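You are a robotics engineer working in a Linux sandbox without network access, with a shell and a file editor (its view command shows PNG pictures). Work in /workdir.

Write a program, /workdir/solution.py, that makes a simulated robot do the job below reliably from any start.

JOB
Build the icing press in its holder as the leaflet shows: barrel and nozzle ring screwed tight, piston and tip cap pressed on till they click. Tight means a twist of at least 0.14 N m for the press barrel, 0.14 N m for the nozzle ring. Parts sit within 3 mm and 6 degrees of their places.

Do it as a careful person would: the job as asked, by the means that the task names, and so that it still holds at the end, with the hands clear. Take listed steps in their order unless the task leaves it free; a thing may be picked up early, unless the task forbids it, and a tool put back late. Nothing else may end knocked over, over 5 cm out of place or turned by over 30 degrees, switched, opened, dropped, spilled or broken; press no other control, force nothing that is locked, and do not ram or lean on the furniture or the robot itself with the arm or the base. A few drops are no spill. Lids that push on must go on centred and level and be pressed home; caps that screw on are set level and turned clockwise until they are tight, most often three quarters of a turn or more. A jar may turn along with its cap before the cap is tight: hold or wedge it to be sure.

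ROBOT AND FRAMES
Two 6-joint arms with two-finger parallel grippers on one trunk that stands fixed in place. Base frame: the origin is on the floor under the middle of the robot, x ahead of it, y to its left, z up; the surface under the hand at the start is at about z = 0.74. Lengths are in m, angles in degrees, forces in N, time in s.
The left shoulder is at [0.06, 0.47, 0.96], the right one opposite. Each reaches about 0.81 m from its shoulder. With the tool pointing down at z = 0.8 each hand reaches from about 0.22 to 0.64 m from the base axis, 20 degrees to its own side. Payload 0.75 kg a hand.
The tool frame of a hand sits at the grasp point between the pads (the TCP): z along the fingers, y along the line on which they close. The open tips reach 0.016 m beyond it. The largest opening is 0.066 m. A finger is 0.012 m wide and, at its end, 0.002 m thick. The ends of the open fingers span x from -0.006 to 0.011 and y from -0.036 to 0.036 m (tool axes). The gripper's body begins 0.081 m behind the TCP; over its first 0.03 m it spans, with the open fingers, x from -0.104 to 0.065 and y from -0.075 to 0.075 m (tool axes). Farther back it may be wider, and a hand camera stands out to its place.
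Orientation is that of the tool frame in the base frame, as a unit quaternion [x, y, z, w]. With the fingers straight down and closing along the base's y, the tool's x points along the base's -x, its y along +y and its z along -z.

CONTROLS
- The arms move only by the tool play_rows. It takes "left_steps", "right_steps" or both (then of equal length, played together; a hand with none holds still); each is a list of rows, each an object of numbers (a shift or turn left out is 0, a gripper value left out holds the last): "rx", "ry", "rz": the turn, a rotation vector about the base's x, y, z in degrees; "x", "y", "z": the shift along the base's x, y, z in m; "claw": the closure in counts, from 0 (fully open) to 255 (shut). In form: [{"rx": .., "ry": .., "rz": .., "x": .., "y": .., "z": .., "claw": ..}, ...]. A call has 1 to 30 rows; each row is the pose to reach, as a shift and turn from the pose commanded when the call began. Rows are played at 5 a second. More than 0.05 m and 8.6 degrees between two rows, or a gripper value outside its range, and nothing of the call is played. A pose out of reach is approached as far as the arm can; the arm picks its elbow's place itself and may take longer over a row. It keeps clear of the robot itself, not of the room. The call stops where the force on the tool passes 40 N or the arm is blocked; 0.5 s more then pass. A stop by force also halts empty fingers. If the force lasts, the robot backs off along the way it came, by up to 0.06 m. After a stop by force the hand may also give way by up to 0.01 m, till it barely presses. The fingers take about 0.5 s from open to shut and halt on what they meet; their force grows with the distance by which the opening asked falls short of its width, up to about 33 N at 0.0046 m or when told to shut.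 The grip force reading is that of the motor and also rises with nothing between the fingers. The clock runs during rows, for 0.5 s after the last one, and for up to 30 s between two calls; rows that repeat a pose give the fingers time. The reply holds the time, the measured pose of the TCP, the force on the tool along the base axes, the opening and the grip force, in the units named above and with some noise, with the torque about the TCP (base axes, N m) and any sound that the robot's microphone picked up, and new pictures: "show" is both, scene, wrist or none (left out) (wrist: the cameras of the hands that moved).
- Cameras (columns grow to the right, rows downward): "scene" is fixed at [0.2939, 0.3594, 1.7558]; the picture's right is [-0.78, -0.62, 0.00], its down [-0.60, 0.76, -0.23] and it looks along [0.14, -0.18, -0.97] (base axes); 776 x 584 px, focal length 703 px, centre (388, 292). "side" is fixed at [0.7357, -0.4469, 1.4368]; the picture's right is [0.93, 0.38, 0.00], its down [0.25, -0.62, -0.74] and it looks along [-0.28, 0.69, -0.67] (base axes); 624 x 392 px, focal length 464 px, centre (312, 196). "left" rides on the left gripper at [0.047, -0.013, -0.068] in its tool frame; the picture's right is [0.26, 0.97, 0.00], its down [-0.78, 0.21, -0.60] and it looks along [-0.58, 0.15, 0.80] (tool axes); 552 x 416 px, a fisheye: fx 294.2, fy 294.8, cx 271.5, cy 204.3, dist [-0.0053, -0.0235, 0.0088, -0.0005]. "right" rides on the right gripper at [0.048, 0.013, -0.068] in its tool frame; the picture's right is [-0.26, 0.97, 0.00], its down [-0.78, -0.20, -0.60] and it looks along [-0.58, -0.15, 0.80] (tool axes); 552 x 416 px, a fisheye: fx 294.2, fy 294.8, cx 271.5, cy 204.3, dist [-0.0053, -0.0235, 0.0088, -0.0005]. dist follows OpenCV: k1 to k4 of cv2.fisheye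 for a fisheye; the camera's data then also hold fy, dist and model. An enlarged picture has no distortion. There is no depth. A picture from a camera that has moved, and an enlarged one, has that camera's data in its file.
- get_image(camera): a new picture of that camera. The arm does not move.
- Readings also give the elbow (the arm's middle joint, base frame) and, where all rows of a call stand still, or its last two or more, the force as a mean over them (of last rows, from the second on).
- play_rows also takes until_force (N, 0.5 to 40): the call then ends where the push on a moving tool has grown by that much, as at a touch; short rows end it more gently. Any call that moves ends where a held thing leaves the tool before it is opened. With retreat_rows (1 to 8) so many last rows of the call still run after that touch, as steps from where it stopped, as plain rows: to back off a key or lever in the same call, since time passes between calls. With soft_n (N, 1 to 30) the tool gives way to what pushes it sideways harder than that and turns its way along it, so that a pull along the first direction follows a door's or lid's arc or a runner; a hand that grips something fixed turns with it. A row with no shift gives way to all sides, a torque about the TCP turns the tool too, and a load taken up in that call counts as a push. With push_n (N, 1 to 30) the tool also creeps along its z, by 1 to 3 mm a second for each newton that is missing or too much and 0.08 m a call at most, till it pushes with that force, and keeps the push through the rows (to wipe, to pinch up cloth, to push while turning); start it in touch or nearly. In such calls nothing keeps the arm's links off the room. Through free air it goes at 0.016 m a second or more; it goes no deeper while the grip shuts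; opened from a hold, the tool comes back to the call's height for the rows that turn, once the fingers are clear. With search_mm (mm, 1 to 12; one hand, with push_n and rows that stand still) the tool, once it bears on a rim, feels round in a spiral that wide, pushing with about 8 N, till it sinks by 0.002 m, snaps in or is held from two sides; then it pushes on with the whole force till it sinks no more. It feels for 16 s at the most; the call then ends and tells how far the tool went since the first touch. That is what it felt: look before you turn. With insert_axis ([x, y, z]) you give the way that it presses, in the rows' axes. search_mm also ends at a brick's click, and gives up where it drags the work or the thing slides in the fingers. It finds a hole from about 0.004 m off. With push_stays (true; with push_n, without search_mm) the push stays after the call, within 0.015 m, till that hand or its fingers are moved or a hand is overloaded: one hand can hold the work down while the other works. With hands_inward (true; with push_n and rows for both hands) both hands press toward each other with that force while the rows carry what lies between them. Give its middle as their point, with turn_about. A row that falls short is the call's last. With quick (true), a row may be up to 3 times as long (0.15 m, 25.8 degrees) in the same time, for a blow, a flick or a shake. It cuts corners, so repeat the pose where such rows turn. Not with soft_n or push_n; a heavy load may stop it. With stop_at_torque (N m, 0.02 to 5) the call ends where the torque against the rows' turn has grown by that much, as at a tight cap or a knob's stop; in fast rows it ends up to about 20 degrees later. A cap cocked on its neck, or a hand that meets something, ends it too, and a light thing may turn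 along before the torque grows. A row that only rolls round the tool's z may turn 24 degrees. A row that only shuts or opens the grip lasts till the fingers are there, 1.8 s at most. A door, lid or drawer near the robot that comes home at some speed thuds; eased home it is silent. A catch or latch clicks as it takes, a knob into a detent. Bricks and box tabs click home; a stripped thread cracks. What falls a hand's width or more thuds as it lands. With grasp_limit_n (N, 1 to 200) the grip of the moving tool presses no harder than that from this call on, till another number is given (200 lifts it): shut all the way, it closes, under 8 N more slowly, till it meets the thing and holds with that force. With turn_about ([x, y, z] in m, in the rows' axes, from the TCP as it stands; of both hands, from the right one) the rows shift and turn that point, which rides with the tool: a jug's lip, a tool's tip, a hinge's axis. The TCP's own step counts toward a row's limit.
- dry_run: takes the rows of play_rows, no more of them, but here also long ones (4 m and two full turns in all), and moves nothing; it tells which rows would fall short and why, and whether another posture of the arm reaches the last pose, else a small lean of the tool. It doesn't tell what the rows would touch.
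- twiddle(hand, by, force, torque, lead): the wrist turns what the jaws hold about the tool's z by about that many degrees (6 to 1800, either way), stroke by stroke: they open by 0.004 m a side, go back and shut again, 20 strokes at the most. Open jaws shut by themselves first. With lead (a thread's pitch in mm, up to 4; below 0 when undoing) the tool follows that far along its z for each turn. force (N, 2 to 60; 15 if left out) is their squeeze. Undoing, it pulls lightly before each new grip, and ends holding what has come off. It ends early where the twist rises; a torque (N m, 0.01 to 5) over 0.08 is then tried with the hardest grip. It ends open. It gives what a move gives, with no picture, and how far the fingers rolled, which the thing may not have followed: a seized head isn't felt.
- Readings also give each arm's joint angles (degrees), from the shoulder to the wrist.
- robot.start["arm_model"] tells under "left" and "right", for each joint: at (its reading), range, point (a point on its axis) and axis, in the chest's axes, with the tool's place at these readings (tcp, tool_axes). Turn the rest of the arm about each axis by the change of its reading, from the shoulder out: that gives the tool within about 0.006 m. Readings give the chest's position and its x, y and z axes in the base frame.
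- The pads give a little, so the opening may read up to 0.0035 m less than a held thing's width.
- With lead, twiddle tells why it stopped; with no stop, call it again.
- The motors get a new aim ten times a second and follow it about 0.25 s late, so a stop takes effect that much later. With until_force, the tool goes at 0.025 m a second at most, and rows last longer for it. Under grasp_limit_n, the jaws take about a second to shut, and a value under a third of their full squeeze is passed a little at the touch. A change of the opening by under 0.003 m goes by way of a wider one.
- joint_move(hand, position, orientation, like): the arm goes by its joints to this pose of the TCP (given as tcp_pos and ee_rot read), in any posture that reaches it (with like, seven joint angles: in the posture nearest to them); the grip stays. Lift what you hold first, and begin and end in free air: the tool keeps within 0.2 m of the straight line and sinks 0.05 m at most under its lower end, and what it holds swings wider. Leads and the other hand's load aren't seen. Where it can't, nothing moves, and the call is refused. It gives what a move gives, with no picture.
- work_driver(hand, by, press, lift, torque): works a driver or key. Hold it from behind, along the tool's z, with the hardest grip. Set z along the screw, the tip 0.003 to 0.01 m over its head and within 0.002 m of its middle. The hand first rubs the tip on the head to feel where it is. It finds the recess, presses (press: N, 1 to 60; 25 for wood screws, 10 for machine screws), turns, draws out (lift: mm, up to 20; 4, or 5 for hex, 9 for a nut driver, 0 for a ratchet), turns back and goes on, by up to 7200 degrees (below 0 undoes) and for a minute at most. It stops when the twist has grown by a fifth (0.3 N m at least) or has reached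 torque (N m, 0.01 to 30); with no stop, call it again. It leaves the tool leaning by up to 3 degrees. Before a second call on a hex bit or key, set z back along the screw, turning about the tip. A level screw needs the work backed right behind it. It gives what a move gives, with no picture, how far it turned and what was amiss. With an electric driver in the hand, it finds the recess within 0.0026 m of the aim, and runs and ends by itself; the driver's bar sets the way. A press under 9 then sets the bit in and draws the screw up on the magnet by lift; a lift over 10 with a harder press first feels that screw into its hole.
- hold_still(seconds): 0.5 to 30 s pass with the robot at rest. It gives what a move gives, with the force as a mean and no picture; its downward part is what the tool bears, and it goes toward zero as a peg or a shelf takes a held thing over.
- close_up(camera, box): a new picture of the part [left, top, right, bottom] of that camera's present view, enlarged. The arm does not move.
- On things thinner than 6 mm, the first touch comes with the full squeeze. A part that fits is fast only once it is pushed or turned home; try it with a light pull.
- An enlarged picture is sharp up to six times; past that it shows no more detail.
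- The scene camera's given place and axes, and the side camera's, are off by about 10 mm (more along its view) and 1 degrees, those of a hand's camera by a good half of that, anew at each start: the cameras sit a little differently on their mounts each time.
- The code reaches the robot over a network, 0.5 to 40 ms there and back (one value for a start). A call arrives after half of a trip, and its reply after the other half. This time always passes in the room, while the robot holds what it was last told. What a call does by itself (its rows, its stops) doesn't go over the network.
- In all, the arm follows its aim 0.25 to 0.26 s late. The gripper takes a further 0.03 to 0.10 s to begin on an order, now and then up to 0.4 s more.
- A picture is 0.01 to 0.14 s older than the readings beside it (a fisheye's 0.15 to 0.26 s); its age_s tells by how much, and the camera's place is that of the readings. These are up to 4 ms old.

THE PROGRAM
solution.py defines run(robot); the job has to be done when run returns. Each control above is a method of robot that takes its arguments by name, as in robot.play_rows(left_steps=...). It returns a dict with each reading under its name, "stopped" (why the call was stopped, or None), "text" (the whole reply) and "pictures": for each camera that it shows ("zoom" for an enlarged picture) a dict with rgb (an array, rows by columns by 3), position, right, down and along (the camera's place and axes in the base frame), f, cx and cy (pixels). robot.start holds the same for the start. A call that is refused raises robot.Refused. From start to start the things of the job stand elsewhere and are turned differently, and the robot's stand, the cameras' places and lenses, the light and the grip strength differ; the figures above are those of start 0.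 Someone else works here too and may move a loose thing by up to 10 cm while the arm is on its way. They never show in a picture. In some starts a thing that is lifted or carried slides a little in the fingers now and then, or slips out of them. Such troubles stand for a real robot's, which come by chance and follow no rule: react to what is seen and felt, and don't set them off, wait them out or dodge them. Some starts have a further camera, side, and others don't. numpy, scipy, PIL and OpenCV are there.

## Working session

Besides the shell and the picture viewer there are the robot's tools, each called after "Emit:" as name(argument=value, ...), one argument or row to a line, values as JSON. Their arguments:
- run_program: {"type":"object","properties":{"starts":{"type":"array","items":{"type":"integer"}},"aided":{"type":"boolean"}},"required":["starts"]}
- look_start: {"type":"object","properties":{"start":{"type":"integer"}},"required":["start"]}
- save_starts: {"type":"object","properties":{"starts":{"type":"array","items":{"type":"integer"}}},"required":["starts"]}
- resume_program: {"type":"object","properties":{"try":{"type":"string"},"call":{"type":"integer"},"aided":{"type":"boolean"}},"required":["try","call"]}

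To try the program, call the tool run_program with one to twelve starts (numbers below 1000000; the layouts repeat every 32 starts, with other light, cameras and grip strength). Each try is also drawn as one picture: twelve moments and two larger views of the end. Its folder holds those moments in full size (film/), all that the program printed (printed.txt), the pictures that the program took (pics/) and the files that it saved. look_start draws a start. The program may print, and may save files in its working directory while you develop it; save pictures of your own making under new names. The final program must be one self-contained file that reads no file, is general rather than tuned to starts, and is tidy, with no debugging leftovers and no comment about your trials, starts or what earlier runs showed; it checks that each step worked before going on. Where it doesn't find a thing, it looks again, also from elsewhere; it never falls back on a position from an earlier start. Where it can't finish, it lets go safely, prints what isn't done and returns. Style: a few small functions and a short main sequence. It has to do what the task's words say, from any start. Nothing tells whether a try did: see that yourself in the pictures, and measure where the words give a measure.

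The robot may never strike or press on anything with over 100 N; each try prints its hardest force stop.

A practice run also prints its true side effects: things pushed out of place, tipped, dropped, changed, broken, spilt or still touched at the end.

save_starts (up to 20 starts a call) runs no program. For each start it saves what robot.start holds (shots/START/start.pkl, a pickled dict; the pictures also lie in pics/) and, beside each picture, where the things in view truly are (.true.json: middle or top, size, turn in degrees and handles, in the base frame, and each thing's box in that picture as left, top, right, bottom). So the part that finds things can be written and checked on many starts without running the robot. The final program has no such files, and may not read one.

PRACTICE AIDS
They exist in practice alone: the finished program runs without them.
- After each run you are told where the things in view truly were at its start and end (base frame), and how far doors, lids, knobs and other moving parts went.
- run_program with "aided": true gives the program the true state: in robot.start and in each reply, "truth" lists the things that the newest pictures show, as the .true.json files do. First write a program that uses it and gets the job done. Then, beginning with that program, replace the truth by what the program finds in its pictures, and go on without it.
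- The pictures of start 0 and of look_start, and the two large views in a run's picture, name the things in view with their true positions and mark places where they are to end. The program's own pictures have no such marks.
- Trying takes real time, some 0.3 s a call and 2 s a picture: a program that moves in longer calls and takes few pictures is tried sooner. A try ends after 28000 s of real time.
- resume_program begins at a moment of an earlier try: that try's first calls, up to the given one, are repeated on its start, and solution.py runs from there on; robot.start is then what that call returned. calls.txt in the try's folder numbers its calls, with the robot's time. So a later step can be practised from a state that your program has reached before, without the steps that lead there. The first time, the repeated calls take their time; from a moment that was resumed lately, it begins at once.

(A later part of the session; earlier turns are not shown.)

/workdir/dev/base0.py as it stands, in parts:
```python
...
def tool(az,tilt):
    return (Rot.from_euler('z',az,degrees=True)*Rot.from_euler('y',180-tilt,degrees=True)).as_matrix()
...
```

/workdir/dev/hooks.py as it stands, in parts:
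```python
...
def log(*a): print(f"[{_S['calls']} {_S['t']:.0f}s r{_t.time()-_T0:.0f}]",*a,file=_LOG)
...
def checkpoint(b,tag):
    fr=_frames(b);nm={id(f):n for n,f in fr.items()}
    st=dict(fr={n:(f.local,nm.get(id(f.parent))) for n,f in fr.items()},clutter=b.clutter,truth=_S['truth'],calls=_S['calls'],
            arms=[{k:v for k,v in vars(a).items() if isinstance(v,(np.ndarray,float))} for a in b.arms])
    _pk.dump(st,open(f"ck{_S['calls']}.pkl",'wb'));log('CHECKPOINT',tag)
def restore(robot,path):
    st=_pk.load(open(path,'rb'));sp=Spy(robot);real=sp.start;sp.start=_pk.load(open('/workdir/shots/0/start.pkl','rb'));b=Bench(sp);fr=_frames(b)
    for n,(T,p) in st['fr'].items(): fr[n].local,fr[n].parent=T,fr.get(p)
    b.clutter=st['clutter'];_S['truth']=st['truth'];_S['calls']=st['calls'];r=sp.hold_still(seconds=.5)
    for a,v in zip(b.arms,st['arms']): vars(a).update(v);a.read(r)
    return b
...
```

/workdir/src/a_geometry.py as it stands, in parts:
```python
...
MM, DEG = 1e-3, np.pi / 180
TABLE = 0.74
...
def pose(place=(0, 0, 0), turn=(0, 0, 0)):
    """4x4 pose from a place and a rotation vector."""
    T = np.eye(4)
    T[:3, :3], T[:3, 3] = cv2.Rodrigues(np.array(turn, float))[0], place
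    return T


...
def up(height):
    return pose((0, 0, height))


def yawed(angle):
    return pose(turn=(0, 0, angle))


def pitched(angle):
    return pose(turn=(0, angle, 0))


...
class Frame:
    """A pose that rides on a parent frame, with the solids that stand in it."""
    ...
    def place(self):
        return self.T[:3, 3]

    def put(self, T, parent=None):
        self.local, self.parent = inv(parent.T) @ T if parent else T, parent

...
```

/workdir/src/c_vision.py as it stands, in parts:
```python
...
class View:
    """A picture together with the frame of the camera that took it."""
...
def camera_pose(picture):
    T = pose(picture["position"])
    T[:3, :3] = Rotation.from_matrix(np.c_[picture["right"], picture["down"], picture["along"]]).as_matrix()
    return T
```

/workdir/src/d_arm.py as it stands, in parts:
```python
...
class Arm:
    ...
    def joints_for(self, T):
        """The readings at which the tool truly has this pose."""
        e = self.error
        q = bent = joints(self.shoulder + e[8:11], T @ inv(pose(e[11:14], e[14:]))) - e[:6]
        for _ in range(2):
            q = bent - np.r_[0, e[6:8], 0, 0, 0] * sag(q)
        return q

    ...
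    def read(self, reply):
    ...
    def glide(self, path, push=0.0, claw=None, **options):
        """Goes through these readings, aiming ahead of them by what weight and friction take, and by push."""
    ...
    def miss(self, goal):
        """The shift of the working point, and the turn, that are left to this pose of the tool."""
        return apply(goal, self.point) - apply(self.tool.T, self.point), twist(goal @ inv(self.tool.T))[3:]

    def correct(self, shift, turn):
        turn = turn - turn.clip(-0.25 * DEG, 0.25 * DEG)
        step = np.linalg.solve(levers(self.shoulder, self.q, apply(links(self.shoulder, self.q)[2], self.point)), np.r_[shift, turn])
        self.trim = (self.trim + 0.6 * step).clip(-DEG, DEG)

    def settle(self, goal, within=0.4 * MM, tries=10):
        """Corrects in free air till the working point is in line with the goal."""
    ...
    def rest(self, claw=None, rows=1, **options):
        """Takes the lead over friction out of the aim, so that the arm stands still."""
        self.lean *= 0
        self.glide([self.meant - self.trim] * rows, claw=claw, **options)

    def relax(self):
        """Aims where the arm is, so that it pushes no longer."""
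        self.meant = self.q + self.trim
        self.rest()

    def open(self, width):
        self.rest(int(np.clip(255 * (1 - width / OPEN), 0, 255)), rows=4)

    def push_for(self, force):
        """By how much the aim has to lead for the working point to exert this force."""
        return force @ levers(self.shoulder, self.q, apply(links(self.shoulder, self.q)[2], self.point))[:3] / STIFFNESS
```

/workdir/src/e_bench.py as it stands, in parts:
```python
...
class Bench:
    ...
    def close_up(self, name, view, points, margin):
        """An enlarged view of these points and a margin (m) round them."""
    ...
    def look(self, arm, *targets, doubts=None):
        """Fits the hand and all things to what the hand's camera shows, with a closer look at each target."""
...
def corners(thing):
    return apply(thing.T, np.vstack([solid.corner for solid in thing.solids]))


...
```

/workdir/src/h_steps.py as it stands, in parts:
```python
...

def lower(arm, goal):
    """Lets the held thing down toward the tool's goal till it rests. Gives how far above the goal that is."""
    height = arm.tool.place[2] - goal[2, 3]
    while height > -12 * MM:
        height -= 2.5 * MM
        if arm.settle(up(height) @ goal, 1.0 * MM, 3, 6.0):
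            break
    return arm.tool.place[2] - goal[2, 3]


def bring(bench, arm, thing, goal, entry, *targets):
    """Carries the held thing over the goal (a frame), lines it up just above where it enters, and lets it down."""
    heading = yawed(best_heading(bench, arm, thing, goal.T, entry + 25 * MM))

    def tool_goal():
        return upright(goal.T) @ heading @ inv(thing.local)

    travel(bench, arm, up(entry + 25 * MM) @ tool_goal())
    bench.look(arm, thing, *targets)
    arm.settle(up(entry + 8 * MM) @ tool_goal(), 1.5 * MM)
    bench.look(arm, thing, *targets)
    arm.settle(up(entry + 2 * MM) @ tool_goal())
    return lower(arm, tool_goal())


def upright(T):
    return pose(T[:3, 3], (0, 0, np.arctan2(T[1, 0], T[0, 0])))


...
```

View /workdir/runs/018_start28/dbg/1.jpg

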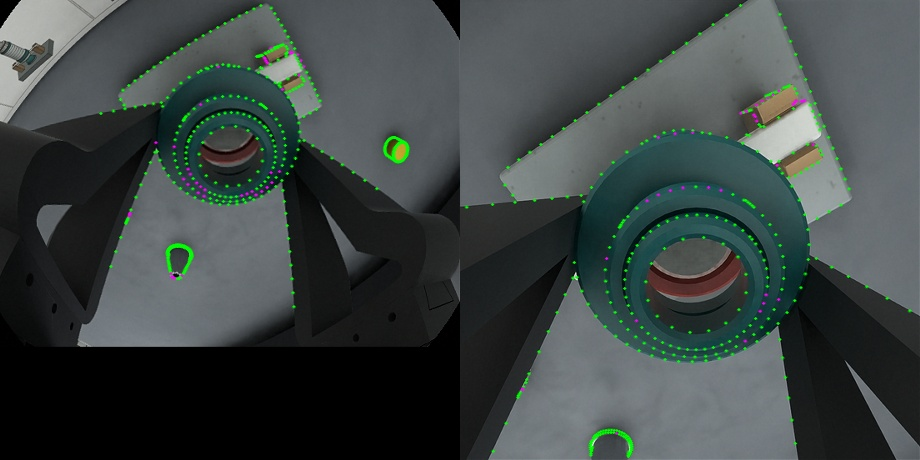

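```bash
cd /workdir && ls view pics | head -60; python -c "
from PIL import Image
im=Image.open('runs/018_start28/film.png');print(im.size)"; cat shots/28/pics/000_scene.true.json | head -c 1500
```

```text
pics:

view:
a.png
b.png
scenes0.png
scenes1.png
(1280, 1000)
{"time_s": 0.0, "things": [{"name": "press holder", "centre": [0.521, 0.17, 0.774], "size": [0.16, 0.11, 0.068], "yaw": -106.0, "tilt": 0, "foot_top_z": [0.74, 0.808], "box": [306, 207, 417, 312]}, {"name": "plunger", "centre": [0.504, 0.432, 0.789], "size": [0.034, 0.034, 0.098], "yaw": 81.0, "tilt": 0, "foot_top_z": [0.74, 0.838], "box": [277, 380, 299, 405]}, {"name": "winged press head", "centre": [0.444, -0.052, 0.75], "size": [0.128, 0.054, 0.02], "yaw": -102.0, "tilt": 0, "foot_top_z": [0.74, 0.76], "box": [437, 156, 490, 209]}, {"name": "piston seal", "centre": [0.395, 0.261, 0.744], "size": [0.041, 0.041, 0.008], "yaw": -149.0, "tilt": 0, "foot_top_z": [0.74, 0.748], "box": [387, 328, 411, 351]}, {"name": "star nozzle", "centre": [0.422, 0.355, 0.76], "size": [0.032, 0.032, 0.04], "yaw": -111.0, "tilt": 0, "foot_top_z": [0.74, 0.78], "box": [346, 370, 365, 390]}, {"name": "piston", "centre": [0.366, 0.555, 0.75], "size": [0.039, 0.039, 0.02], "yaw": -83.0, "tilt": 0, "foot_top_z": [0.74, 0.76], "box": [306, 493, 332, 519]}, {"name": "press barrel", "centre": [0.327, 0.346, 0.793], "size": [0.054, 0.054, 0.106], "yaw": 143.0, "tilt": 0, "foot_top_z": [0.74, 0.846], "box": [392, 387, 426, 422]}, {"name": "nozzle ring", "centre": [0.529, 0.349, 0.749], "size": [0.044, 0.044, 0.018], "yaw": 130.0, "tilt": 0, "foot_top_z": [0.74, 0.758], "box": [288, 330, 316, 358]}, {"name": "tip cap", "centre": [0.33, 0.058, 0.75], "size": [0.026, 0.026, 0.02], "yaw": -146.0, "tilt": 0,
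```

View /workdir/runs/018_start28/film.png

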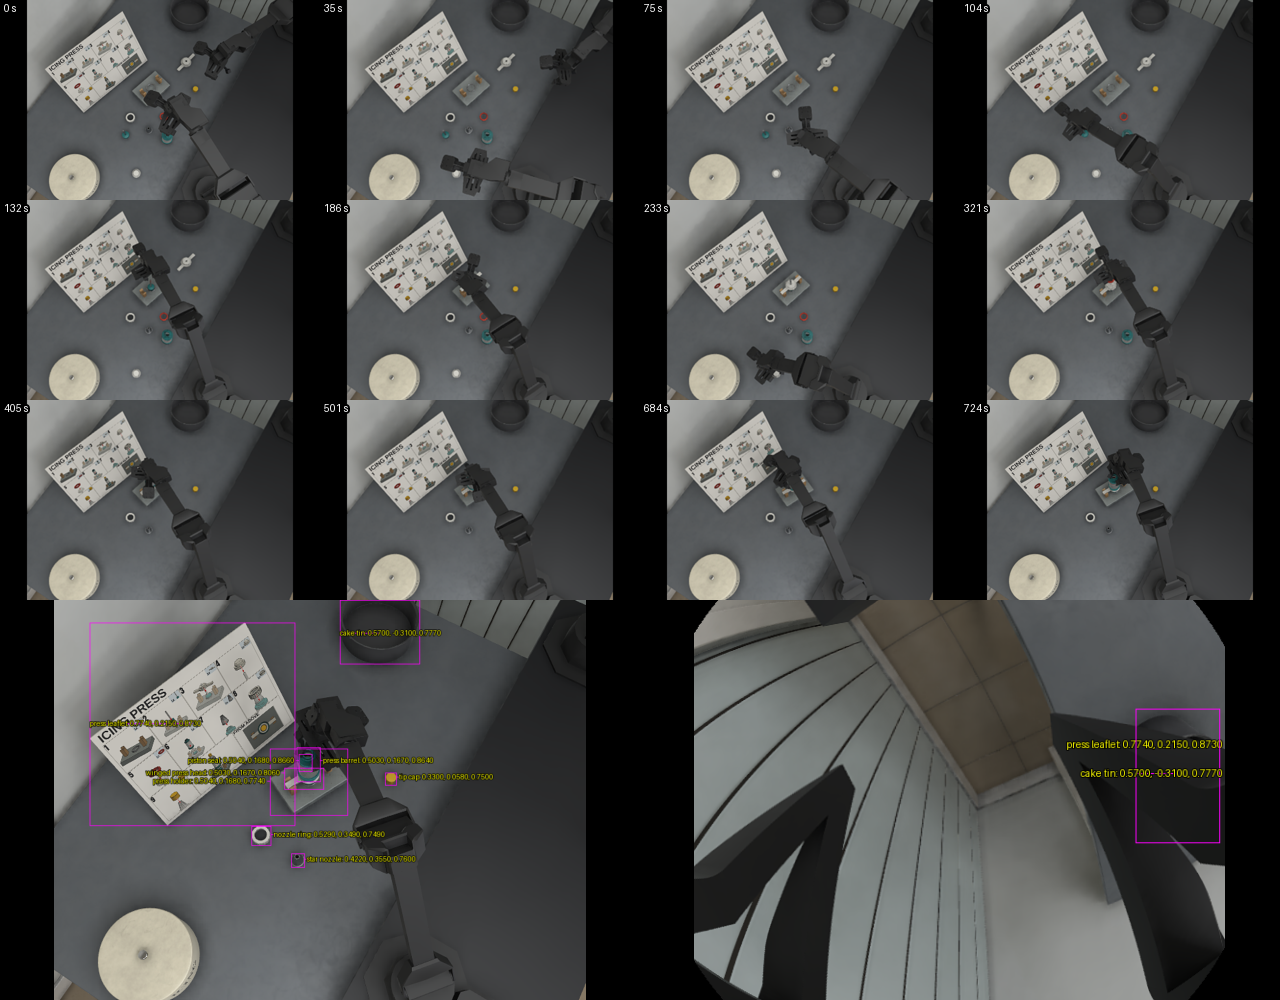

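```bash
cd /workdir && tail -12 runs/017_start14/log.txt; awk '$1>=419 && $1<=423' runs/018_start28/plays.txt | cut -d' ' -f1-14; ls runs/003_start0/pics runs/004_start10/pics runs/005_start5/pics | head -70
```

```text
[391 390s r33] 106 [0.4 1.2 105.7] [0.4 -0.6 0.3] [6.0 1.0 -3.0]
[392 390s r35] 103 [0.7 1.0 104.0] [0.8 -0.4 0.8] [1.0 1.0 3.0]
[393 391s r37] 100 [0.8 0.8 100.3] [0.0 -0.6 0.7] [3.0 3.0 -4.0]
[394 392s r38] 97 [1.2 0.9 97.4] [0.9 -0.5 0.0] [2.0 6.0 -6.0]
[395 393s r39] 94 [0.9 0.9 93.0] [0.3 -0.9 0.3] [1.0 3.0 2.0]
[396 393s r41] 91 [0.5 1.4 90.3] [-0.6 -0.1 0.0] [4.0 -1.0 -5.0]
[397 394s r42] 88 [0.9 1.1 87.8] [0.7 0.3 -0.8] [3.0 1.0 -5.0]
[398 395s r43] 85 [1.2 0.9 84.2] [0.8 -0.9 0.5] [3.0 5.0 -6.0]
[399 396s r44] 82 [1.4 0.7 81.5] [0.4 0.2 1.0] [1.0 2.0 -5.0]
[400 396s r45] 79 [1.3 0.6 78.3] [0.0 0.5 0.5] [3.0 0.0 -1.0]
[401 397s r46] 76 [1.9 0.4 77.0] [0.8 1.0 4.6] [1.0 5.0 -1.0]
[402 398s r48] 73 [2.9 -0.2 76.8] [0.1 0.6 10.8] [1.0 7.0 0.0]
419 0 -28.499 61.202 31.006 -10.874 91.563 -59.828 -28.433 60.691 32.461 -11.714 90.81 -60.1
420 0 -28.849 63.61 26.421 -10.081 95.178 -52.737 -28.873 62.908 28.207 -10.695 94.135 -53.1
421 0 -29.284 66.076 21.669 -9.159 98.778 -45.641 -29.289 65.185 23.877 -9.794 97.468 -46.0
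422 0 -29.777 68.842 16.321 -8.096 102.533 -38.514 -29.704 68.367 17.747 -8.901 101.837 -38.6
423 0 -30.34 71.462 14.0 -6.838 106.07 -31.284 -30.42 70.076 15.245 -7.506 105.125 -31.4
runs/003_start0/pics:
000_left.json
000_left.png
000_right.json
000_right.png
000_scene.json
000_scene.png
000_side.json
000_side.png
002_zoom.json
002_zoom.png
003_zoom.json
003_zoom.png
004_zoom.json
004_zoom.png
005_zoom.json
005_zoom.png
006_zoom.json
006_zoom.png
007_zoom.json
007_zoom.png
008_zoom.json
008_zoom.png
009_zoom.json
009_zoom.png
010_zoom.json
010_zoom.png
011_zoom.json
011_zoom.png
012_zoom.json
012_zoom.png
013_zoom.json
013_zoom.png
014_zoom.json
014_zoom.png

runs/004_start10/pics:
000_left.json
000_left.png
000_right.json
000_right.png
000_scene.json
000_scene.png
000_side.json
000_side.png
076_right.json
076_right.png
077_zoom.json
077_zoom.png
079_right.json
079_right.png
080_zoom.json
080_zoom.png
082_right.json
082_right.png
083_zoom.json
083_zoom.png
086_right.json
086_right.png
087_zoom.json
087_zoom.png
089_right.json
089_right.png
090_zoom.json
090_zoom.png
091_left.json
091_left.png
093_zoom.json
093_zoom.png
094_left.json
```

```bash
cd /workdir && python - <<'E'
import re
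s=open('src/h_steps.py').read()
a=s.index('def lower(');b=s.index('def bring(')
s=s[:a]+'''def lower(arm, goal, force):
    """Lets the held thing down in line with the tool's goal till it bears the force or clicks. Gives the height left."""
    height, push = -arm.miss(goal)[0][2], 0.0
    while push <= force and height > -10 * MM:
        step = MM if push else 2.5 * MM
        arm.glide([arm.joints_for(up(height - step) @ goal)], arm.push_for([0, 0, -push]))
        shift, turn = arm.miss(goal)
        arm.correct(shift * [1, 1, 0], turn)
        sunk, height = height + shift[2], -shift[2]
        if arm.reply.get("heard"):
            break
        push = 0.0 if sunk > MM else push + 2 + push / 5
    return height


'''+s[b:]
open('src/h_steps.py','w').write(s)
E
cat > dev/x4.py <<'E'
def run(robot):
    b=restore(robot,'/workdir/runs/012_start14/ck363.pkl');a=b.arms[0];a.meant=a.q;th=b.things['barrel'];seal=b.things['seal'];head=b.things['head']
    a.point=th.local[:3,3];H=upright(th.T);H[:3,3]=0
    def goal(off,z): return pose(np.r_[seal.place[:2]+off,TABLE+z*MM])@H@inv(th.local)
    p=robot.get_image(camera='side')['pictures']['side'];v=View(p,Frame(camera_pose(p)));ims=[]
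    def snap(): ims.append(b.close_up('side',v,corners(head),.0).rgb)
    def tru():
        b.robot.get_image(camera='side');t=_S['truth'];log('TRUTH',[(n,t[n]['centre'],t[n]['foot_top_z'][0],t[n]['yaw'],t[n]['tilt']) for n in('holder','head','barrel')])
    off=np.array([-.3,-1.2])*MM
    a.settle(goal(off,133),.5*MM,20)
    lower(a,goal(off,66),8);tru();snap()
    b.look(a,th);a.point=th.local[:3,3];H=upright(th.T);H[:2,3]=head.place[:2]
    checkpoint(b,'x')
    for k,ang in enumerate(np.arange(0,-155,-8)):
        g=H@yawed(ang*DEG)@inv(th.local);g[2,3]=a.tool.place[2]-.3*MM
        a.glide([a.joints_for(g)],a.push_for(np.array([0,0,-4])))
        s,t=a.miss(g);a.correct(s*[1,1,0],t*[1,1,0])
        log(ang,s/MM,t/DEG,f'z{(th.place[2]-TABLE)/MM:.1f}',a.force,a.torque*100,f'{a.q[5]/DEG:.0f}')
        if k%10==9: tru()
        if abs(a.torque[2])>.6: break
    snap();tru()
    cv2.imwrite('z.png',np.hstack(ims)[...,::-1])
    g=a.tool.T
    for z in (1,3,5,7): a.glide([a.joints_for(up(z*MM)@g)]);log(z,a.force)
    tru()
    t=_S['truth']['press leaflet'];o=robot.get_image(camera='scene')
    t=[t for t in o['truth'] if t['name']=='press leaflet'][0]
    cv2.imwrite('leaf.png',robot.close_up(camera='scene',box=t['box'])['pictures']['zoom']['rgb'][...,::-1])
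E
./mk dev/x4.py
```

```text
(no output)
```

Emit:
resume_program(
  try="012_start14",
  call=363,
  aided=true,
)

```text
start 14: the program crashed; ended at 429 s after 85 calls; force stops 0; side effects: press barrel is still touched; picture: runs/019_start14/film.png
truly, at the start (base frame, m): press holder middle [0.375, 0.181, 0.774], turned 90.0 degrees; plunger middle [0.258, 0.291, 0.789], turned -3.0 degrees; winged press head middle [0.411, 0.024, 0.75], turned -21.0 degrees; piston seal middle [0.53, 0.297, 0.744], turned -21.0 degrees; star nozzle middle [0.554, -0.122, 0.76], turned 29.0 degrees; piston middle [0.615, 0.196, 0.75], turned 78.0 degrees; press barrel middle [0.496, 0.411, 0.793], turned 2.0 degrees; nozzle ring middle [0.417, 0.412, 0.749], turned -72.0 degrees; tip cap middle [0.495, 0.195, 0.75], turned 27.0 degrees; lid middle [0.58, 0.71, 0.828], turned -90.0 degrees; cake tin middle [0.57, -0.31, 0.777], turned -90.0 degrees; biscuit tin middle [0.58, 0.71, 0.782], turned -90.0 degrees
truly, at the end (base frame, m): press holder middle [0.375, 0.181, 0.774], turned 90.0 degrees; plunger middle [0.376, 0.18, 0.813], turned -1.0 degrees; winged press head middle [0.376, 0.18, 0.812], turned 90.0 degrees; piston seal middle [0.376, 0.18, 0.866], turned -14.0 degrees; star nozzle middle [0.554, -0.122, 0.76], turned 29.0 degrees; piston middle [0.376, 0.18, 0.863], turned -63.0 degrees; press barrel middle [0.377, 0.18, 0.87], turned 174.0 degrees; nozzle ring middle [0.417, 0.412, 0.749], turned -72.0 degrees; tip cap middle [0.495, 0.195, 0.75], turned 27.0 degrees; press leaflet middle [0.779, 0.129, 0.873], turned -94.0 degrees; cake tin middle [0.57, -0.31, 0.777], turned -90.0 degrees
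Traceback (most recent call last):
  File "solution.py", line 1026, in run
    cv2.imwrite('leaf.png',robot.close_up(camera='scene',box=t['box'])['pictures']['zoom']['rgb'][...,::-1])
                                                             ~^^^^^^^
KeyError: 'box'
```

```bash
cd /workdir && cut -c1-200 runs/019_start14/log.txt; awk '$1<=412{print $1,$15,$16,$17,$23,$24,$25}' runs/019_start14/plays.txt | paste - - -
```

```text
[412 406s r64] lowered 6.3 [0.9, -0.4, 4.4]
[413 406s r65] TRUTH [('holder', [0.375, 0.181, 0.774], 0.74, 90.0, 0), ('head', [0.376, 0.18, 0.806], 0.796, 90.0, 0), ('barrel', [0.376, 0.18, 0.865], 0.812, -35.0, 0)]
[417 407s r69] look1 l w47.5 barrel 0.91/538 [0.6 -1.1 72.1 0.2 -0.1] inhand [4.2 -0.5 88.4 -0.3 0.4] TRUE [1.0 -1.0] z72 tilt0 
[417 407s r69] CHECKPOINT x
[418 408s r71] 0 [0.1 0.0 -0.2] [0.1 0.3 -0.0] z72.1 [3.3 -1.9 2.3] [13.0 0.0 -8.0] 4
[419 409s r73] -8 [0.9 0.3 -0.4] [0.1 0.1 -0.2] z72.1 [0.9 -0.7 -0.2] [8.0 0.0 5.0] 11
[420 410s r75] -16 [0.6 0.1 -0.2] [-0.0 0.1 -0.3] z72.1 [0.1 -0.5 -0.7] [1.0 5.0 8.0] 19
[421 411s r76] -24 [0.7 0.1 -0.2] [0.1 0.1 -0.5] z71.9 [2.1 -2.0 2.7] [17.0 4.0 9.0] 27
[422 412s r78] -32 [0.4 0.1 -0.2] [0.2 0.0 -0.3] z71.8 [1.1 -3.3 3.6] [13.0 9.0 7.0] 36
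[423 413s r80] -40 [0.4 0.2 -0.3] [0.2 0.0 -0.3] z71.8 [0.1 -1.5 1.3] [0.0 4.0 5.0] 44
[424 414s r81] -48 [0.2 0.3 -0.2] [0.2 0.0 -0.3] z71.7 [0.3 -1.4 2.7] [5.0 8.0 10.0] 52
[425 415s r83] -56 [0.3 0.3 -0.2] [0.2 0.0 -0.1] z71.6 [1.5 -1.8 2.9] [7.0 5.0 4.0] 60
[426 416s r84] -64 [0.3 0.3 -0.2] [0.2 -0.1 -0.4] z71.5 [0.3 -2.0 0.0] [7.0 -1.0 5.0] 68
[427 417s r86] -72 [0.6 -0.0 -0.3] [0.2 -0.2 -0.2] z71.5 [-0.1 -1.6 0.8] [0.0 2.0 8.0] 76
[428 417s r86] TRUTH [('holder', [0.375, 0.181, 0.774], 0.74, 90.0, 0), ('head', [0.375, 0.18, 0.806], 0.796, 90.0, 0), ('barrel', [0.375, 0.18, 0.865], 0.812, -106.0, 0)]
[429 418s r88] -80 [1.2 -0.6 -0.5] [0.0 -0.3 -0.4] z71.7 [-1.1 0.1 -0.8] [-4.0 -3.0 5.0] 84
[430 418s r90] -88 [0.5 -0.2 -0.1] [-0.0 -0.3 -0.4] z71.4 [-4.6 3.2 2.5] [2.0 12.0 9.0] 92
[431 420s r93] -96 [-0.8 -0.1 0.5] [-0.2 -0.3 -0.5] z70.6 [-1.6 1.5 5.9] [22.0 21.0 7.0] 100
[432 421s r95] -104 [-0.8 0.0 -0.3] [-0.3 -0.3 -0.2] z70.6 [-0.4 0.8 6.7] [3.0 11.0 8.0] 108
[433 422s r97] -112 [-0.5 0.3 -0.5] [-0.1 -0.1 -0.4] z70.8 [1.1 -0.8 2.5] [10.0 6.0 5.0] 116
[434 423s r99] -120 [-0.2 0.5 -0.1] [0.0 -0.0 -0.2] z70.6 [1.7 -3.7 1.8] [14.0 3.0 5.0] 124
[435 424s r101] -128 [-0.2 0.4 -0.2] [0.0 0.0 -0.4] z70.5 [1.0 -2.3 2.9] [21.0 2.0 10.0] 132
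[436 424s r103] -136 [0.2 0.1 -0.3] [0.1 0.0 -0.3] z70.5 [1.4 -2.5 1.7] [6.0 -8.0 5.0] 140
[437 425s r104] -144 [0.2 -1.1 -0.4] [-0.1 0.0 -0.2] z70.6 [-0.6 -0.4 -0.6] [-4.0 -1.0 7.0] 148
[438 426s r106] -152 [-1.1 -0.7 0.1] [-0.3 -0.1 -0.2] z70.2 [-1.1 1.1 4.4] [25.0 16.0 6.0] 156
[439 426s r107] TRUTH [('holder', [0.375, 0.181, 0.774], 0.74, 90.0, 0), ('head', [0.376, 0.18, 0.806], 0.796, 90.0, 1), ('barrel', [0.377, 0.18, 0.864], 0.811, 174.0, 1)]
[441 426s r108] TRUTH [('holder', [0.375, 0.181, 0.774], 0.74, 90.0, 0), ('head', [0.376, 0.18, 0.806], 0.796, 90.0, 1), ('barrel', [0.377, 0.18, 0.864], 0.811, 174.0, 1)]
[442 427s r109] 1 [-2.8 2.1 -1.3]
[443 428s r111] 3 [-0.8 -0.3 -2.4]
[444 428s r113] 5 [0.1 -0.5 -2.9]
[445 429s r114] 7 [0.4 -0.5 -3.6]
[446 429s r115] TRUTH [('holder', [0.375, 0.181, 0.774], 0.74, 90.0, 0), ('head', [0.376, 0.18, 0.812], 0.802, 90.0, 1), ('barrel', [0.377, 0.18, 0.87], 0.817, 174.0, 1)]
365 -0.8 0.0 -1.4 377.487 178.52 961.464	366 -3.0 2.7 -1.4 378.777 177.209 960.995	367 0.8 0.0 -0.8 377.973 176.318 960.983
368 0.5 -1.4 -1.6 377.476 176.722 961.064	369 -1.1 1.6 -1.4 377.474 176.623 961.463	370 -1.1 0.3 -0.9 378.371 176.12 961.794
371 2.6 -2.5 -0.6 378.379 176.619 960.189	372 2.7 -2.1 -1.3 378.386 177.223 960.601	373 2.5 -2.4 -1.0 378.291 177.933 961.608
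374 0.2 -0.3 1.1 378.194 178.236 961.599	375 -0.8 1.4 -1.2 378.194 178.134 960.989	376 -0.7 1.6 -0.4 378.5 178.224 956.724
377 0.0 -0.4 0.3 379.198 177.403 954.363	378 0.6 0.6 0.7 378.698 177.391 953.064	379 0.1 -0.1 1.0 378.598 177.284 951.969
380 0.3 0.7 0.1 378.302 177.38 950.963	381 0.0 -0.4 0.5 378.1 177.071 949.56	382 1.1 1.2 0.6 378.199 176.766 948.449
383 0.1 -0.7 1.0 377.806 177.26 946.541	384 0.5 0.4 0.4 377.911 177.559 945.741	385 -0.3 0.7 0.3 378.406 176.655 945.462
386 0.6 -0.7 0.0 377.217 177.951 943.624	387 0.7 -1.4 -0.5 377.618 177.741 942.243	388 -0.3 -0.2 -0.3 377.416 177.531 941.152
389 0.7 0.5 0.1 377.92 177.528 939.03	390 -0.2 -0.2 0.5 378.215 176.919 938.241	391 2.2 -0.9 -0.7 378.121 177.915 937.931
392 -1.4 0.6 -0.2 377.731 178.217 934.472	393 0.2 1.0 0.8 379.817 176.289 932.438	394 3.1 -2.4 -1.0 377.32 176.769 929.53
395 -0.7 0.2 0.8 377.518 176.76 929.035	396 -1.8 0.1 -1.0 377.223 176.969 928.92	397 -1.6 0.5 0.6 377.923 176.769 928.939
398 0.1 -1.0 -0.4 376.54 178.662 925.595	399 -1.0 0.6 -1.0 376.947 178.658 921.237	400 -1.3 1.3 0.2 378.439 177.337 916.933
401 -0.6 0.7 -0.8 379.532 176.322 915.256	402 2.0 -1.4 -0.7 379.433 176.41 913.158	403 3.1 -1.9 -0.3 378.041 176.516 910.94
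404 0.4 -0.1 -0.5 378.342 177.092 908.864	405 -0.9 -0.4 0.6 378.837 176.583 908.184	406 2.2 -2.5 -0.6 376.158 178.501 905.602
407 -0.8 0.3 -0.2 378.467 178.801 902.611	408 -0.1 0.7 0.0 378.46 177.991 901.431	409 -1.1 1.8 2.9 377.64 177.542 900.732
410 -0.8 1.5 0.2 377.743 177.445 900.831	411 -0.6 1.4 -0.8 378.341 176.854 900.901	412 0.9 -0.4 4.4 378.539 176.649 900.711
```

View /workdir/runs/019_start14/z.png

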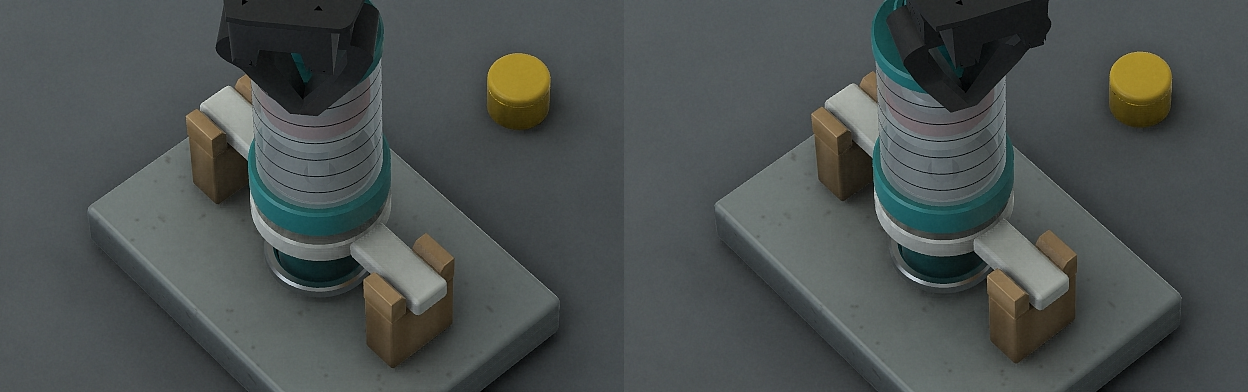

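```bash
cd /workdir && cat > dev/x4.py <<'E'
def run(robot):
    b=restore(robot,'/workdir/runs/019_start14/ck417.pkl');a=b.arms[0];th=b.things['barrel'];head=b.things['head']
    def tru():
        b.robot.get_image(camera='side');t=_S['truth'];log('TRUTH',[(n,t[n]['centre'],t[n]['foot_top_z'][0],t[n]['yaw'],t[n]['tilt']) for n in('holder','head','barrel')])
    th.put(th.T,head);a.relax();a.open(.064)
    a.point=np.array([0,0,16*MM])
    def G(ang):
        w=th.place-a.shoulder
        return pose(th.place+[0,0,72*MM],(0,0,np.arctan2(w[1],w[0])+ang*DEG))@pitched(np.pi)@up(-16*MM)
    a.glide([a.joints_for(G(x)) for x in range(0,151,10)])
    n=0
    for stroke in range(4):
        b.look(a,th);a.settle(G(150),.6*MM);a.rest(255,rows=3,grasp_limit_n=20);checkpoint(b,'s')
        for k,ang in enumerate(np.arange(150,-151,-15)):
            g=G(ang);g[2,3]=a.tool.place[2]-.3*MM
            a.glide([a.joints_for(g)],a.push_for(np.array([0,0,-4])))
            s,t=a.miss(g);a.correct(s*[1,1,0],t*[1,1,0])
            log(ang,s/MM,t/DEG,f'z{(a.tool.place[2]-TABLE)/MM-88:.1f}',a.force,a.torque*100,f'{a.q[5]/DEG:.0f}')
            if abs(a.torque[2])>.2: tru();n+=1
            if n>3: return
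        tru();a.relax();a.open(.064)
        a.glide([a.joints_for(G(x)) for x in range(-150,151,10)])
E
./mk dev/x4.py
```

```text
(no output)
```

Emit:
resume_program(
  try="019_start14",
  call=417,
  aided=true,
)

```text
start 14: the program ran to its end; ended at 520 s after 103 calls; force stops 0; side effects: press barrel is still touched; picture: runs/020_start14/film.png
truly, at the start (base frame, m): press holder middle [0.375, 0.181, 0.774], turned 90.0 degrees; plunger middle [0.258, 0.291, 0.789], turned -3.0 degrees; winged press head middle [0.411, 0.024, 0.75], turned -21.0 degrees; piston seal middle [0.53, 0.297, 0.744], turned -21.0 degrees; star nozzle middle [0.554, -0.122, 0.76], turned 29.0 degrees; piston middle [0.615, 0.196, 0.75], turned 78.0 degrees; press barrel middle [0.496, 0.411, 0.793], turned 2.0 degrees; nozzle ring middle [0.417, 0.412, 0.749], turned -72.0 degrees; tip cap middle [0.495, 0.195, 0.75], turned 27.0 degrees; lid middle [0.58, 0.71, 0.828], turned -90.0 degrees; cake tin middle [0.57, -0.31, 0.777], turned -90.0 degrees; biscuit tin middle [0.58, 0.71, 0.782], turned -90.0 degrees
truly, at the end (base frame, m): press holder middle [0.376, 0.181, 0.774], turned 85.0 degrees; plunger middle [0.378, 0.178, 0.814], turned -6.0 degrees; winged press head middle [0.377, 0.178, 0.807], turned 85.0 degrees; piston seal middle [0.38, 0.177, 0.867], turned -26.0 degrees; star nozzle middle [0.554, -0.122, 0.76], turned 29.0 degrees; piston middle [0.38, 0.176, 0.864], turned -68.0 degrees; press barrel middle [0.381, 0.177, 0.86], turned -40.0 degrees; nozzle ring middle [0.417, 0.412, 0.749], turned -72.0 degrees; tip cap middle [0.495, 0.195, 0.75], turned 27.0 degrees; press leaflet middle [0.779, 0.129, 0.873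], turned -94.0 degrees
```

```bash
cd /workdir && cut -c1-200 runs/020_start14/log.txt
```

```text
[425 419s r71] look1 l w64.6 barrel 0.88/552 [0.4 -0.7 72.1 0.1 -0.1] TRUE [0.0 -1.0] z72 tilt0 
[430 424s r76] CHECKPOINT s
[431 424s r77] 150 [0.8 0.4 0.2] [0.1 0.2 -0.1] z72.0 [0.6 -1.0 2.2] [-2.0 -6.0 1.0] -154
[432 425s r79] 135 [0.8 0.5 -0.2] [0.1 0.0 -0.5] z71.9 [-0.8 -0.5 3.2] [-2.0 9.0 1.0] -139
[433 426s r81] 120 [0.8 0.5 -0.1] [0.0 -0.0 -0.7] z71.7 [1.5 -1.9 3.0] [2.0 6.0 5.0] -124
[434 427s r83] 105 [0.7 0.5 -0.1] [0.2 0.1 -0.7] z71.5 [1.0 -3.2 2.4] [-2.0 9.0 10.0] -109
[435 428s r85] 90 [0.8 0.4 -0.2] [0.2 0.1 -0.4] z71.4 [0.2 -2.6 2.8] [7.0 10.0 5.0] -94
[436 429s r88] 75 [1.1 0.4 -0.2] [0.2 0.1 -0.1] z71.3 [1.5 -3.5 4.9] [27.0 13.0 8.0] -79
[437 430s r89] 60 [1.0 0.2 -0.2] [0.2 -0.0 0.2] z71.2 [1.0 -3.0 3.7] [32.0 18.0 8.0] -63
[438 431s r91] 45 [0.6 -0.4 -0.4] [0.1 0.0 0.1] z71.3 [1.2 -2.3 4.7] [30.0 14.0 7.0] -48
[439 432s r93] 30 [0.3 -0.4 -0.4] [0.1 -0.0 -0.1] z71.4 [-2.2 -0.1 -0.1] [4.0 10.0 6.0] -33
[440 433s r95] 15 [-0.6 0.1 0.3] [0.0 -0.1 -0.1] z70.8 [-3.3 1.3 1.0] [3.0 6.0 9.0] -18
[441 434s r97] 0 [-0.6 0.1 -0.3] [0.1 -0.2 -0.5] z70.8 [-0.9 -0.3 0.6] [-12.0 7.0 10.0] -4
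[442 434s r99] -15 [-0.7 -0.0 -0.0] [0.2 -0.3 -0.6] z70.5 [-0.2 -1.3 4.0] [-2.0 17.0 5.0] 12
[443 435s r101] -30 [-0.3 -0.4 -0.3] [0.2 -0.3 -0.8] z70.5 [0.7 -0.2 -0.1] [-9.0 -3.0 5.0] 26
[444 436s r103] -45 [-0.5 -0.2 -0.1] [0.0 -0.3 -0.6] z70.3 [-2.0 1.4 3.5] [6.0 23.0 3.0] 42
[445 437s r105] -60 [-0.9 0.0 -0.2] [0.0 -0.4 -0.4] z70.2 [-3.1 1.8 5.2] [5.0 2.0 4.0] 57
[446 438s r107] -75 [-0.6 0.1 -0.1] [-0.1 -0.1 -0.3] z70.0 [-1.9 1.0 3.9] [-6.0 9.0 5.0] 72
[447 439s r109] -90 [-0.6 0.0 -0.1] [-0.1 -0.1 -0.5] z69.8 [-2.4 2.2 6.3] [-1.0 13.0 11.0] 87
[448 440s r111] -105 [-0.7 0.0 -0.2] [-0.1 0.1 -0.5] z69.7 [-2.1 1.7 4.7] [-1.0 8.0 6.0] 102
[449 441s r113] -120 [-0.3 0.1 -0.2] [-0.1 0.1 -0.5] z69.6 [-0.6 0.4 3.6] [-5.0 1.0 8.0] 116
[450 442s r115] -135 [-0.4 0.2 -0.2] [0.0 0.2 -0.3] z69.5 [-0.3 0.0 2.6] [0.0 3.0 2.0] 132
[451 443s r117] -150 [-0.4 0.2 -0.1] [0.1 0.2 -0.0] z69.3 [-0.5 0.0 2.0] [-5.0 -10.0 6.0] 147
[452 443s r117] TRUTH [('holder', [0.375, 0.181, 0.774], 0.74, 90.0, 0), ('head', [0.376, 0.18, 0.806], 0.796, 90.0, 0), ('barrel', [0.376, 0.18, 0.863], 0.81, 26.0, 0)]
[460 460s r136] look2 l w64.2 barrel 0.88/550 [0.7 -0.7 70.0 0.2 -0.0] TRUE [1.0 -1.0] z70 tilt0 
[463 463s r139] CHECKPOINT s
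[464 464s r140] 150 [0.0 -0.3 -0.3] [-0.1 0.3 -0.1] z71.0 [-0.1 -0.6 1.2] [1.0 -3.0 -1.0] -154
[465 465s r142] 135 [0.0 -0.6 -0.3] [-0.2 0.2 -0.1] z71.0 [1.4 -2.0 0.3] [1.0 -4.0 4.0] -139
[466 466s r143] 120 [0.2 -0.8 0.2] [-0.0 0.3 -0.3] z70.5 [2.4 -2.5 2.6] [4.0 2.0 5.0] -124
[467 467s r145] 105 [0.1 -0.9 -0.3] [-0.1 0.2 -0.7] z70.5 [1.7 -1.2 0.5] [-4.0 -7.0 6.0] -110
[468 468s r147] 90 [0.1 -0.6 -0.1] [-0.1 0.2 -0.5] z70.3 [1.0 -0.6 0.8] [-9.0 1.0 4.0] -94
[469 468s r148] 75 [0.3 -0.0 -0.3] [-0.1 0.2 -0.4] z70.3 [0.9 0.4 1.5] [-3.0 -9.0 6.0] -79
[470 469s r150] 60 [0.0 0.8 -0.2] [0.0 0.2 -0.4] z70.2 [1.3 -0.6 1.3] [-6.0 -13.0 7.0] -64
[471 470s r151] 45 [-0.2 0.9 -0.2] [0.2 0.0 -0.6] z70.1 [-0.3 -1.1 0.8] [-7.0 5.0 5.0] -49
[472 471s r153] 30 [-0.1 0.9 -0.1] [0.3 -0.1 -0.3] z69.9 [1.7 -2.0 1.3] [-7.0 -4.0 6.0] -34
[473 472s r155] 15 [0.6 0.7 -0.0] [0.4 -0.0 -0.3] z69.6 [2.4 -3.3 1.7] [-5.0 3.0 7.0] -19
[474 473s r156] 0 [1.2 0.6 -0.3] [0.3 -0.0 -0.4] z69.6 [0.5 -1.1 0.5] [-2.0 1.0 6.0] -4
[475 474s r158] -15 [0.5 0.6 0.0] [0.1 -0.1 -0.2] z69.3 [-2.7 2.3 5.7] [-13.0 11.0 6.0] 12
[476 475s r160] -30 [0.4 0.4 -0.3] [0.1 -0.1 -0.4] z69.3 [-3.6 1.4 2.9] [-10.0 3.0 6.0] 26
[477 476s r162] -45 [0.4 0.3 -0.2] [-0.0 -0.2 -0.1] z69.2 [-2.3 0.1 3.3] [-3.0 8.0 5.0] 42
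[478 477s r164] -60 [0.3 0.3 -0.1] [0.0 -0.2 -0.4] z69.0 [-4.2 2.7 4.3] [-1.0 10.0 5.0] 57
[479 478s r167] -75 [0.2 0.2 -0.2] [-0.1 -0.2 -0.4] z68.8 [-3.8 1.3 4.8] [-4.0 4.0 6.0] 72
[480 479s r170] -90 [-0.1 0.2 -0.2] [-0.1 -0.3 -0.4] z68.7 [-4.0 1.7 6.1] [-4.0 3.0 6.0] 87
[481 480s r172] -105 [-1.2 0.2 -0.2] [-0.2 -0.1 -0.2] z68.6 [-1.6 0.4 3.2] [14.0 16.0 4.0] 102
[482 480s r175] -120 [-1.4 0.2 -0.0] [-0.0 -0.0 -0.2] z68.3 [1.2 -1.1 7.0] [7.0 11.0 7.0] 117
[483 481s r178] -135 [-1.0 0.1 -0.2] [0.0 0.3 -0.3] z68.3 [1.8 -2.5 2.1] [-30.0 -4.0 5.0] 132
[484 482s r180] -150 [0.4 -0.4 -0.1] [0.1 0.2 -0.4] z68.0 [2.3 -4.1 4.1] [-12.0 1.0 7.0] 146
[485 482s r181] TRUTH [('holder', [0.375, 0.181, 0.774], 0.74, 90.0, 0), ('head', [0.375, 0.18, 0.806], 0.796, 90.0, 0), ('barrel', [0.375, 0.18, 0.86], 0.807, 87.0, 0)]
[493 499s r200] look3 l w64.2 barrel 0.88/546 [0.3 -0.0 67.0 0.3 -0.1] TRUE [0.0 -1.0] z67 tilt0 
[504 509s r208] CHECKPOINT s
[505 509s r210] 150 [-0.5 1.1 -0.2] [0.2 0.4 -0.2] z68.3 [1.2 -2.5 4.2] [-2.0 -7.0 -1.0] -154
[506 510s r213] 135 [0.6 0.7 -0.1] [0.2 0.2 -0.4] z68.1 [0.5 -0.8 4.8] [6.0 18.0 5.0] -139
[507 511s r216] 120 [0.8 0.5 -0.2] [0.2 0.0 -0.3] z68.0 [0.5 -2.1 2.1] [-6.0 11.0 8.0] -124
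[508 512s r218] 105 [0.5 0.5 -0.3] [0.1 0.0 -0.3] z68.0 [0.2 -1.5 1.9] [-4.0 14.0 7.0] -109
[509 513s r221] 90 [1.1 0.2 -0.1] [0.2 0.1 0.1] z67.8 [1.5 -3.0 2.8] [13.0 12.0 2.0] -94
[510 514s r224] 75 [0.8 -0.3 -0.3] [-0.0 0.1 -0.3] z67.8 [0.3 -2.4 1.2] [-3.0 8.0 3.0] -79
[511 515s r226] 60 [0.4 -0.6 -0.1] [0.1 -0.1 -0.0] z67.6 [1.6 -2.3 3.3] [26.0 12.0 5.0] -64
[512 516s r229] 45 [0.3 -0.9 -0.1] [0.1 -0.3 -0.7] z67.4 [-1.8 -0.6 1.6] [0.0 7.0 18.0] -49
[513 517s r231] 30 [-2.0 -0.9 0.0] [-0.0 -0.3 -1.0] z67.1 [-3.7 2.2 4.4] [-10.0 -2.0 27.0] -34
[514 517s r232] TRUTH [('holder', [0.375, 0.181, 0.774], 0.74, 90.0, 0), ('head', [0.375, 0.182, 0.806], 0.795, 90.0, 2), ('barrel', [0.377, 0.181, 0.859], 0.805, -28.0, 2)]
[515 518s r235] 15 [-1.8 -0.9 1.1] [0.1 -0.1 -1.7] z65.7 [1.2 -1.1 2.7] [-11.0 -4.0 52.0] -20
[516 518s r236] TRUTH [('holder', [0.375, 0.181, 0.774], 0.74, 90.0, 0), ('head', [0.375, 0.182, 0.806], 0.796, 89.0, 1), ('barrel', [0.376, 0.182, 0.859], 0.806, -36.0, 1)]
[517 519s r238] 0 [-0.7 -2.4 0.0] [-0.3 -0.3 -1.6] z65.4 [-0.1 1.4 2.2] [1.0 -5.0 46.0] -5
[518 519s r238] TRUTH [('holder', [0.375, 0.181, 0.774], 0.74, 86.0, 0), ('head', [0.376, 0.181, 0.806], 0.795, 85.0, 2), ('barrel', [0.378, 0.18, 0.859], 0.805, -40.0, 2)]
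[519 520s r241] -15 [-2.0 -4.1 -0.3] [-0.7 -0.3 -1.5] z65.4 [-2.4 6.5 9.4] [12.0 10.0 37.0] 10
[520 520s r242] TRUTH [('holder', [0.376, 0.181, 0.774], 0.74, 85.0, 0), ('head', [0.377, 0.178, 0.807], 0.794, 85.0, 4), ('barrel', [0.381, 0.177, 0.86], 0.805, -40.0, 4)]
```

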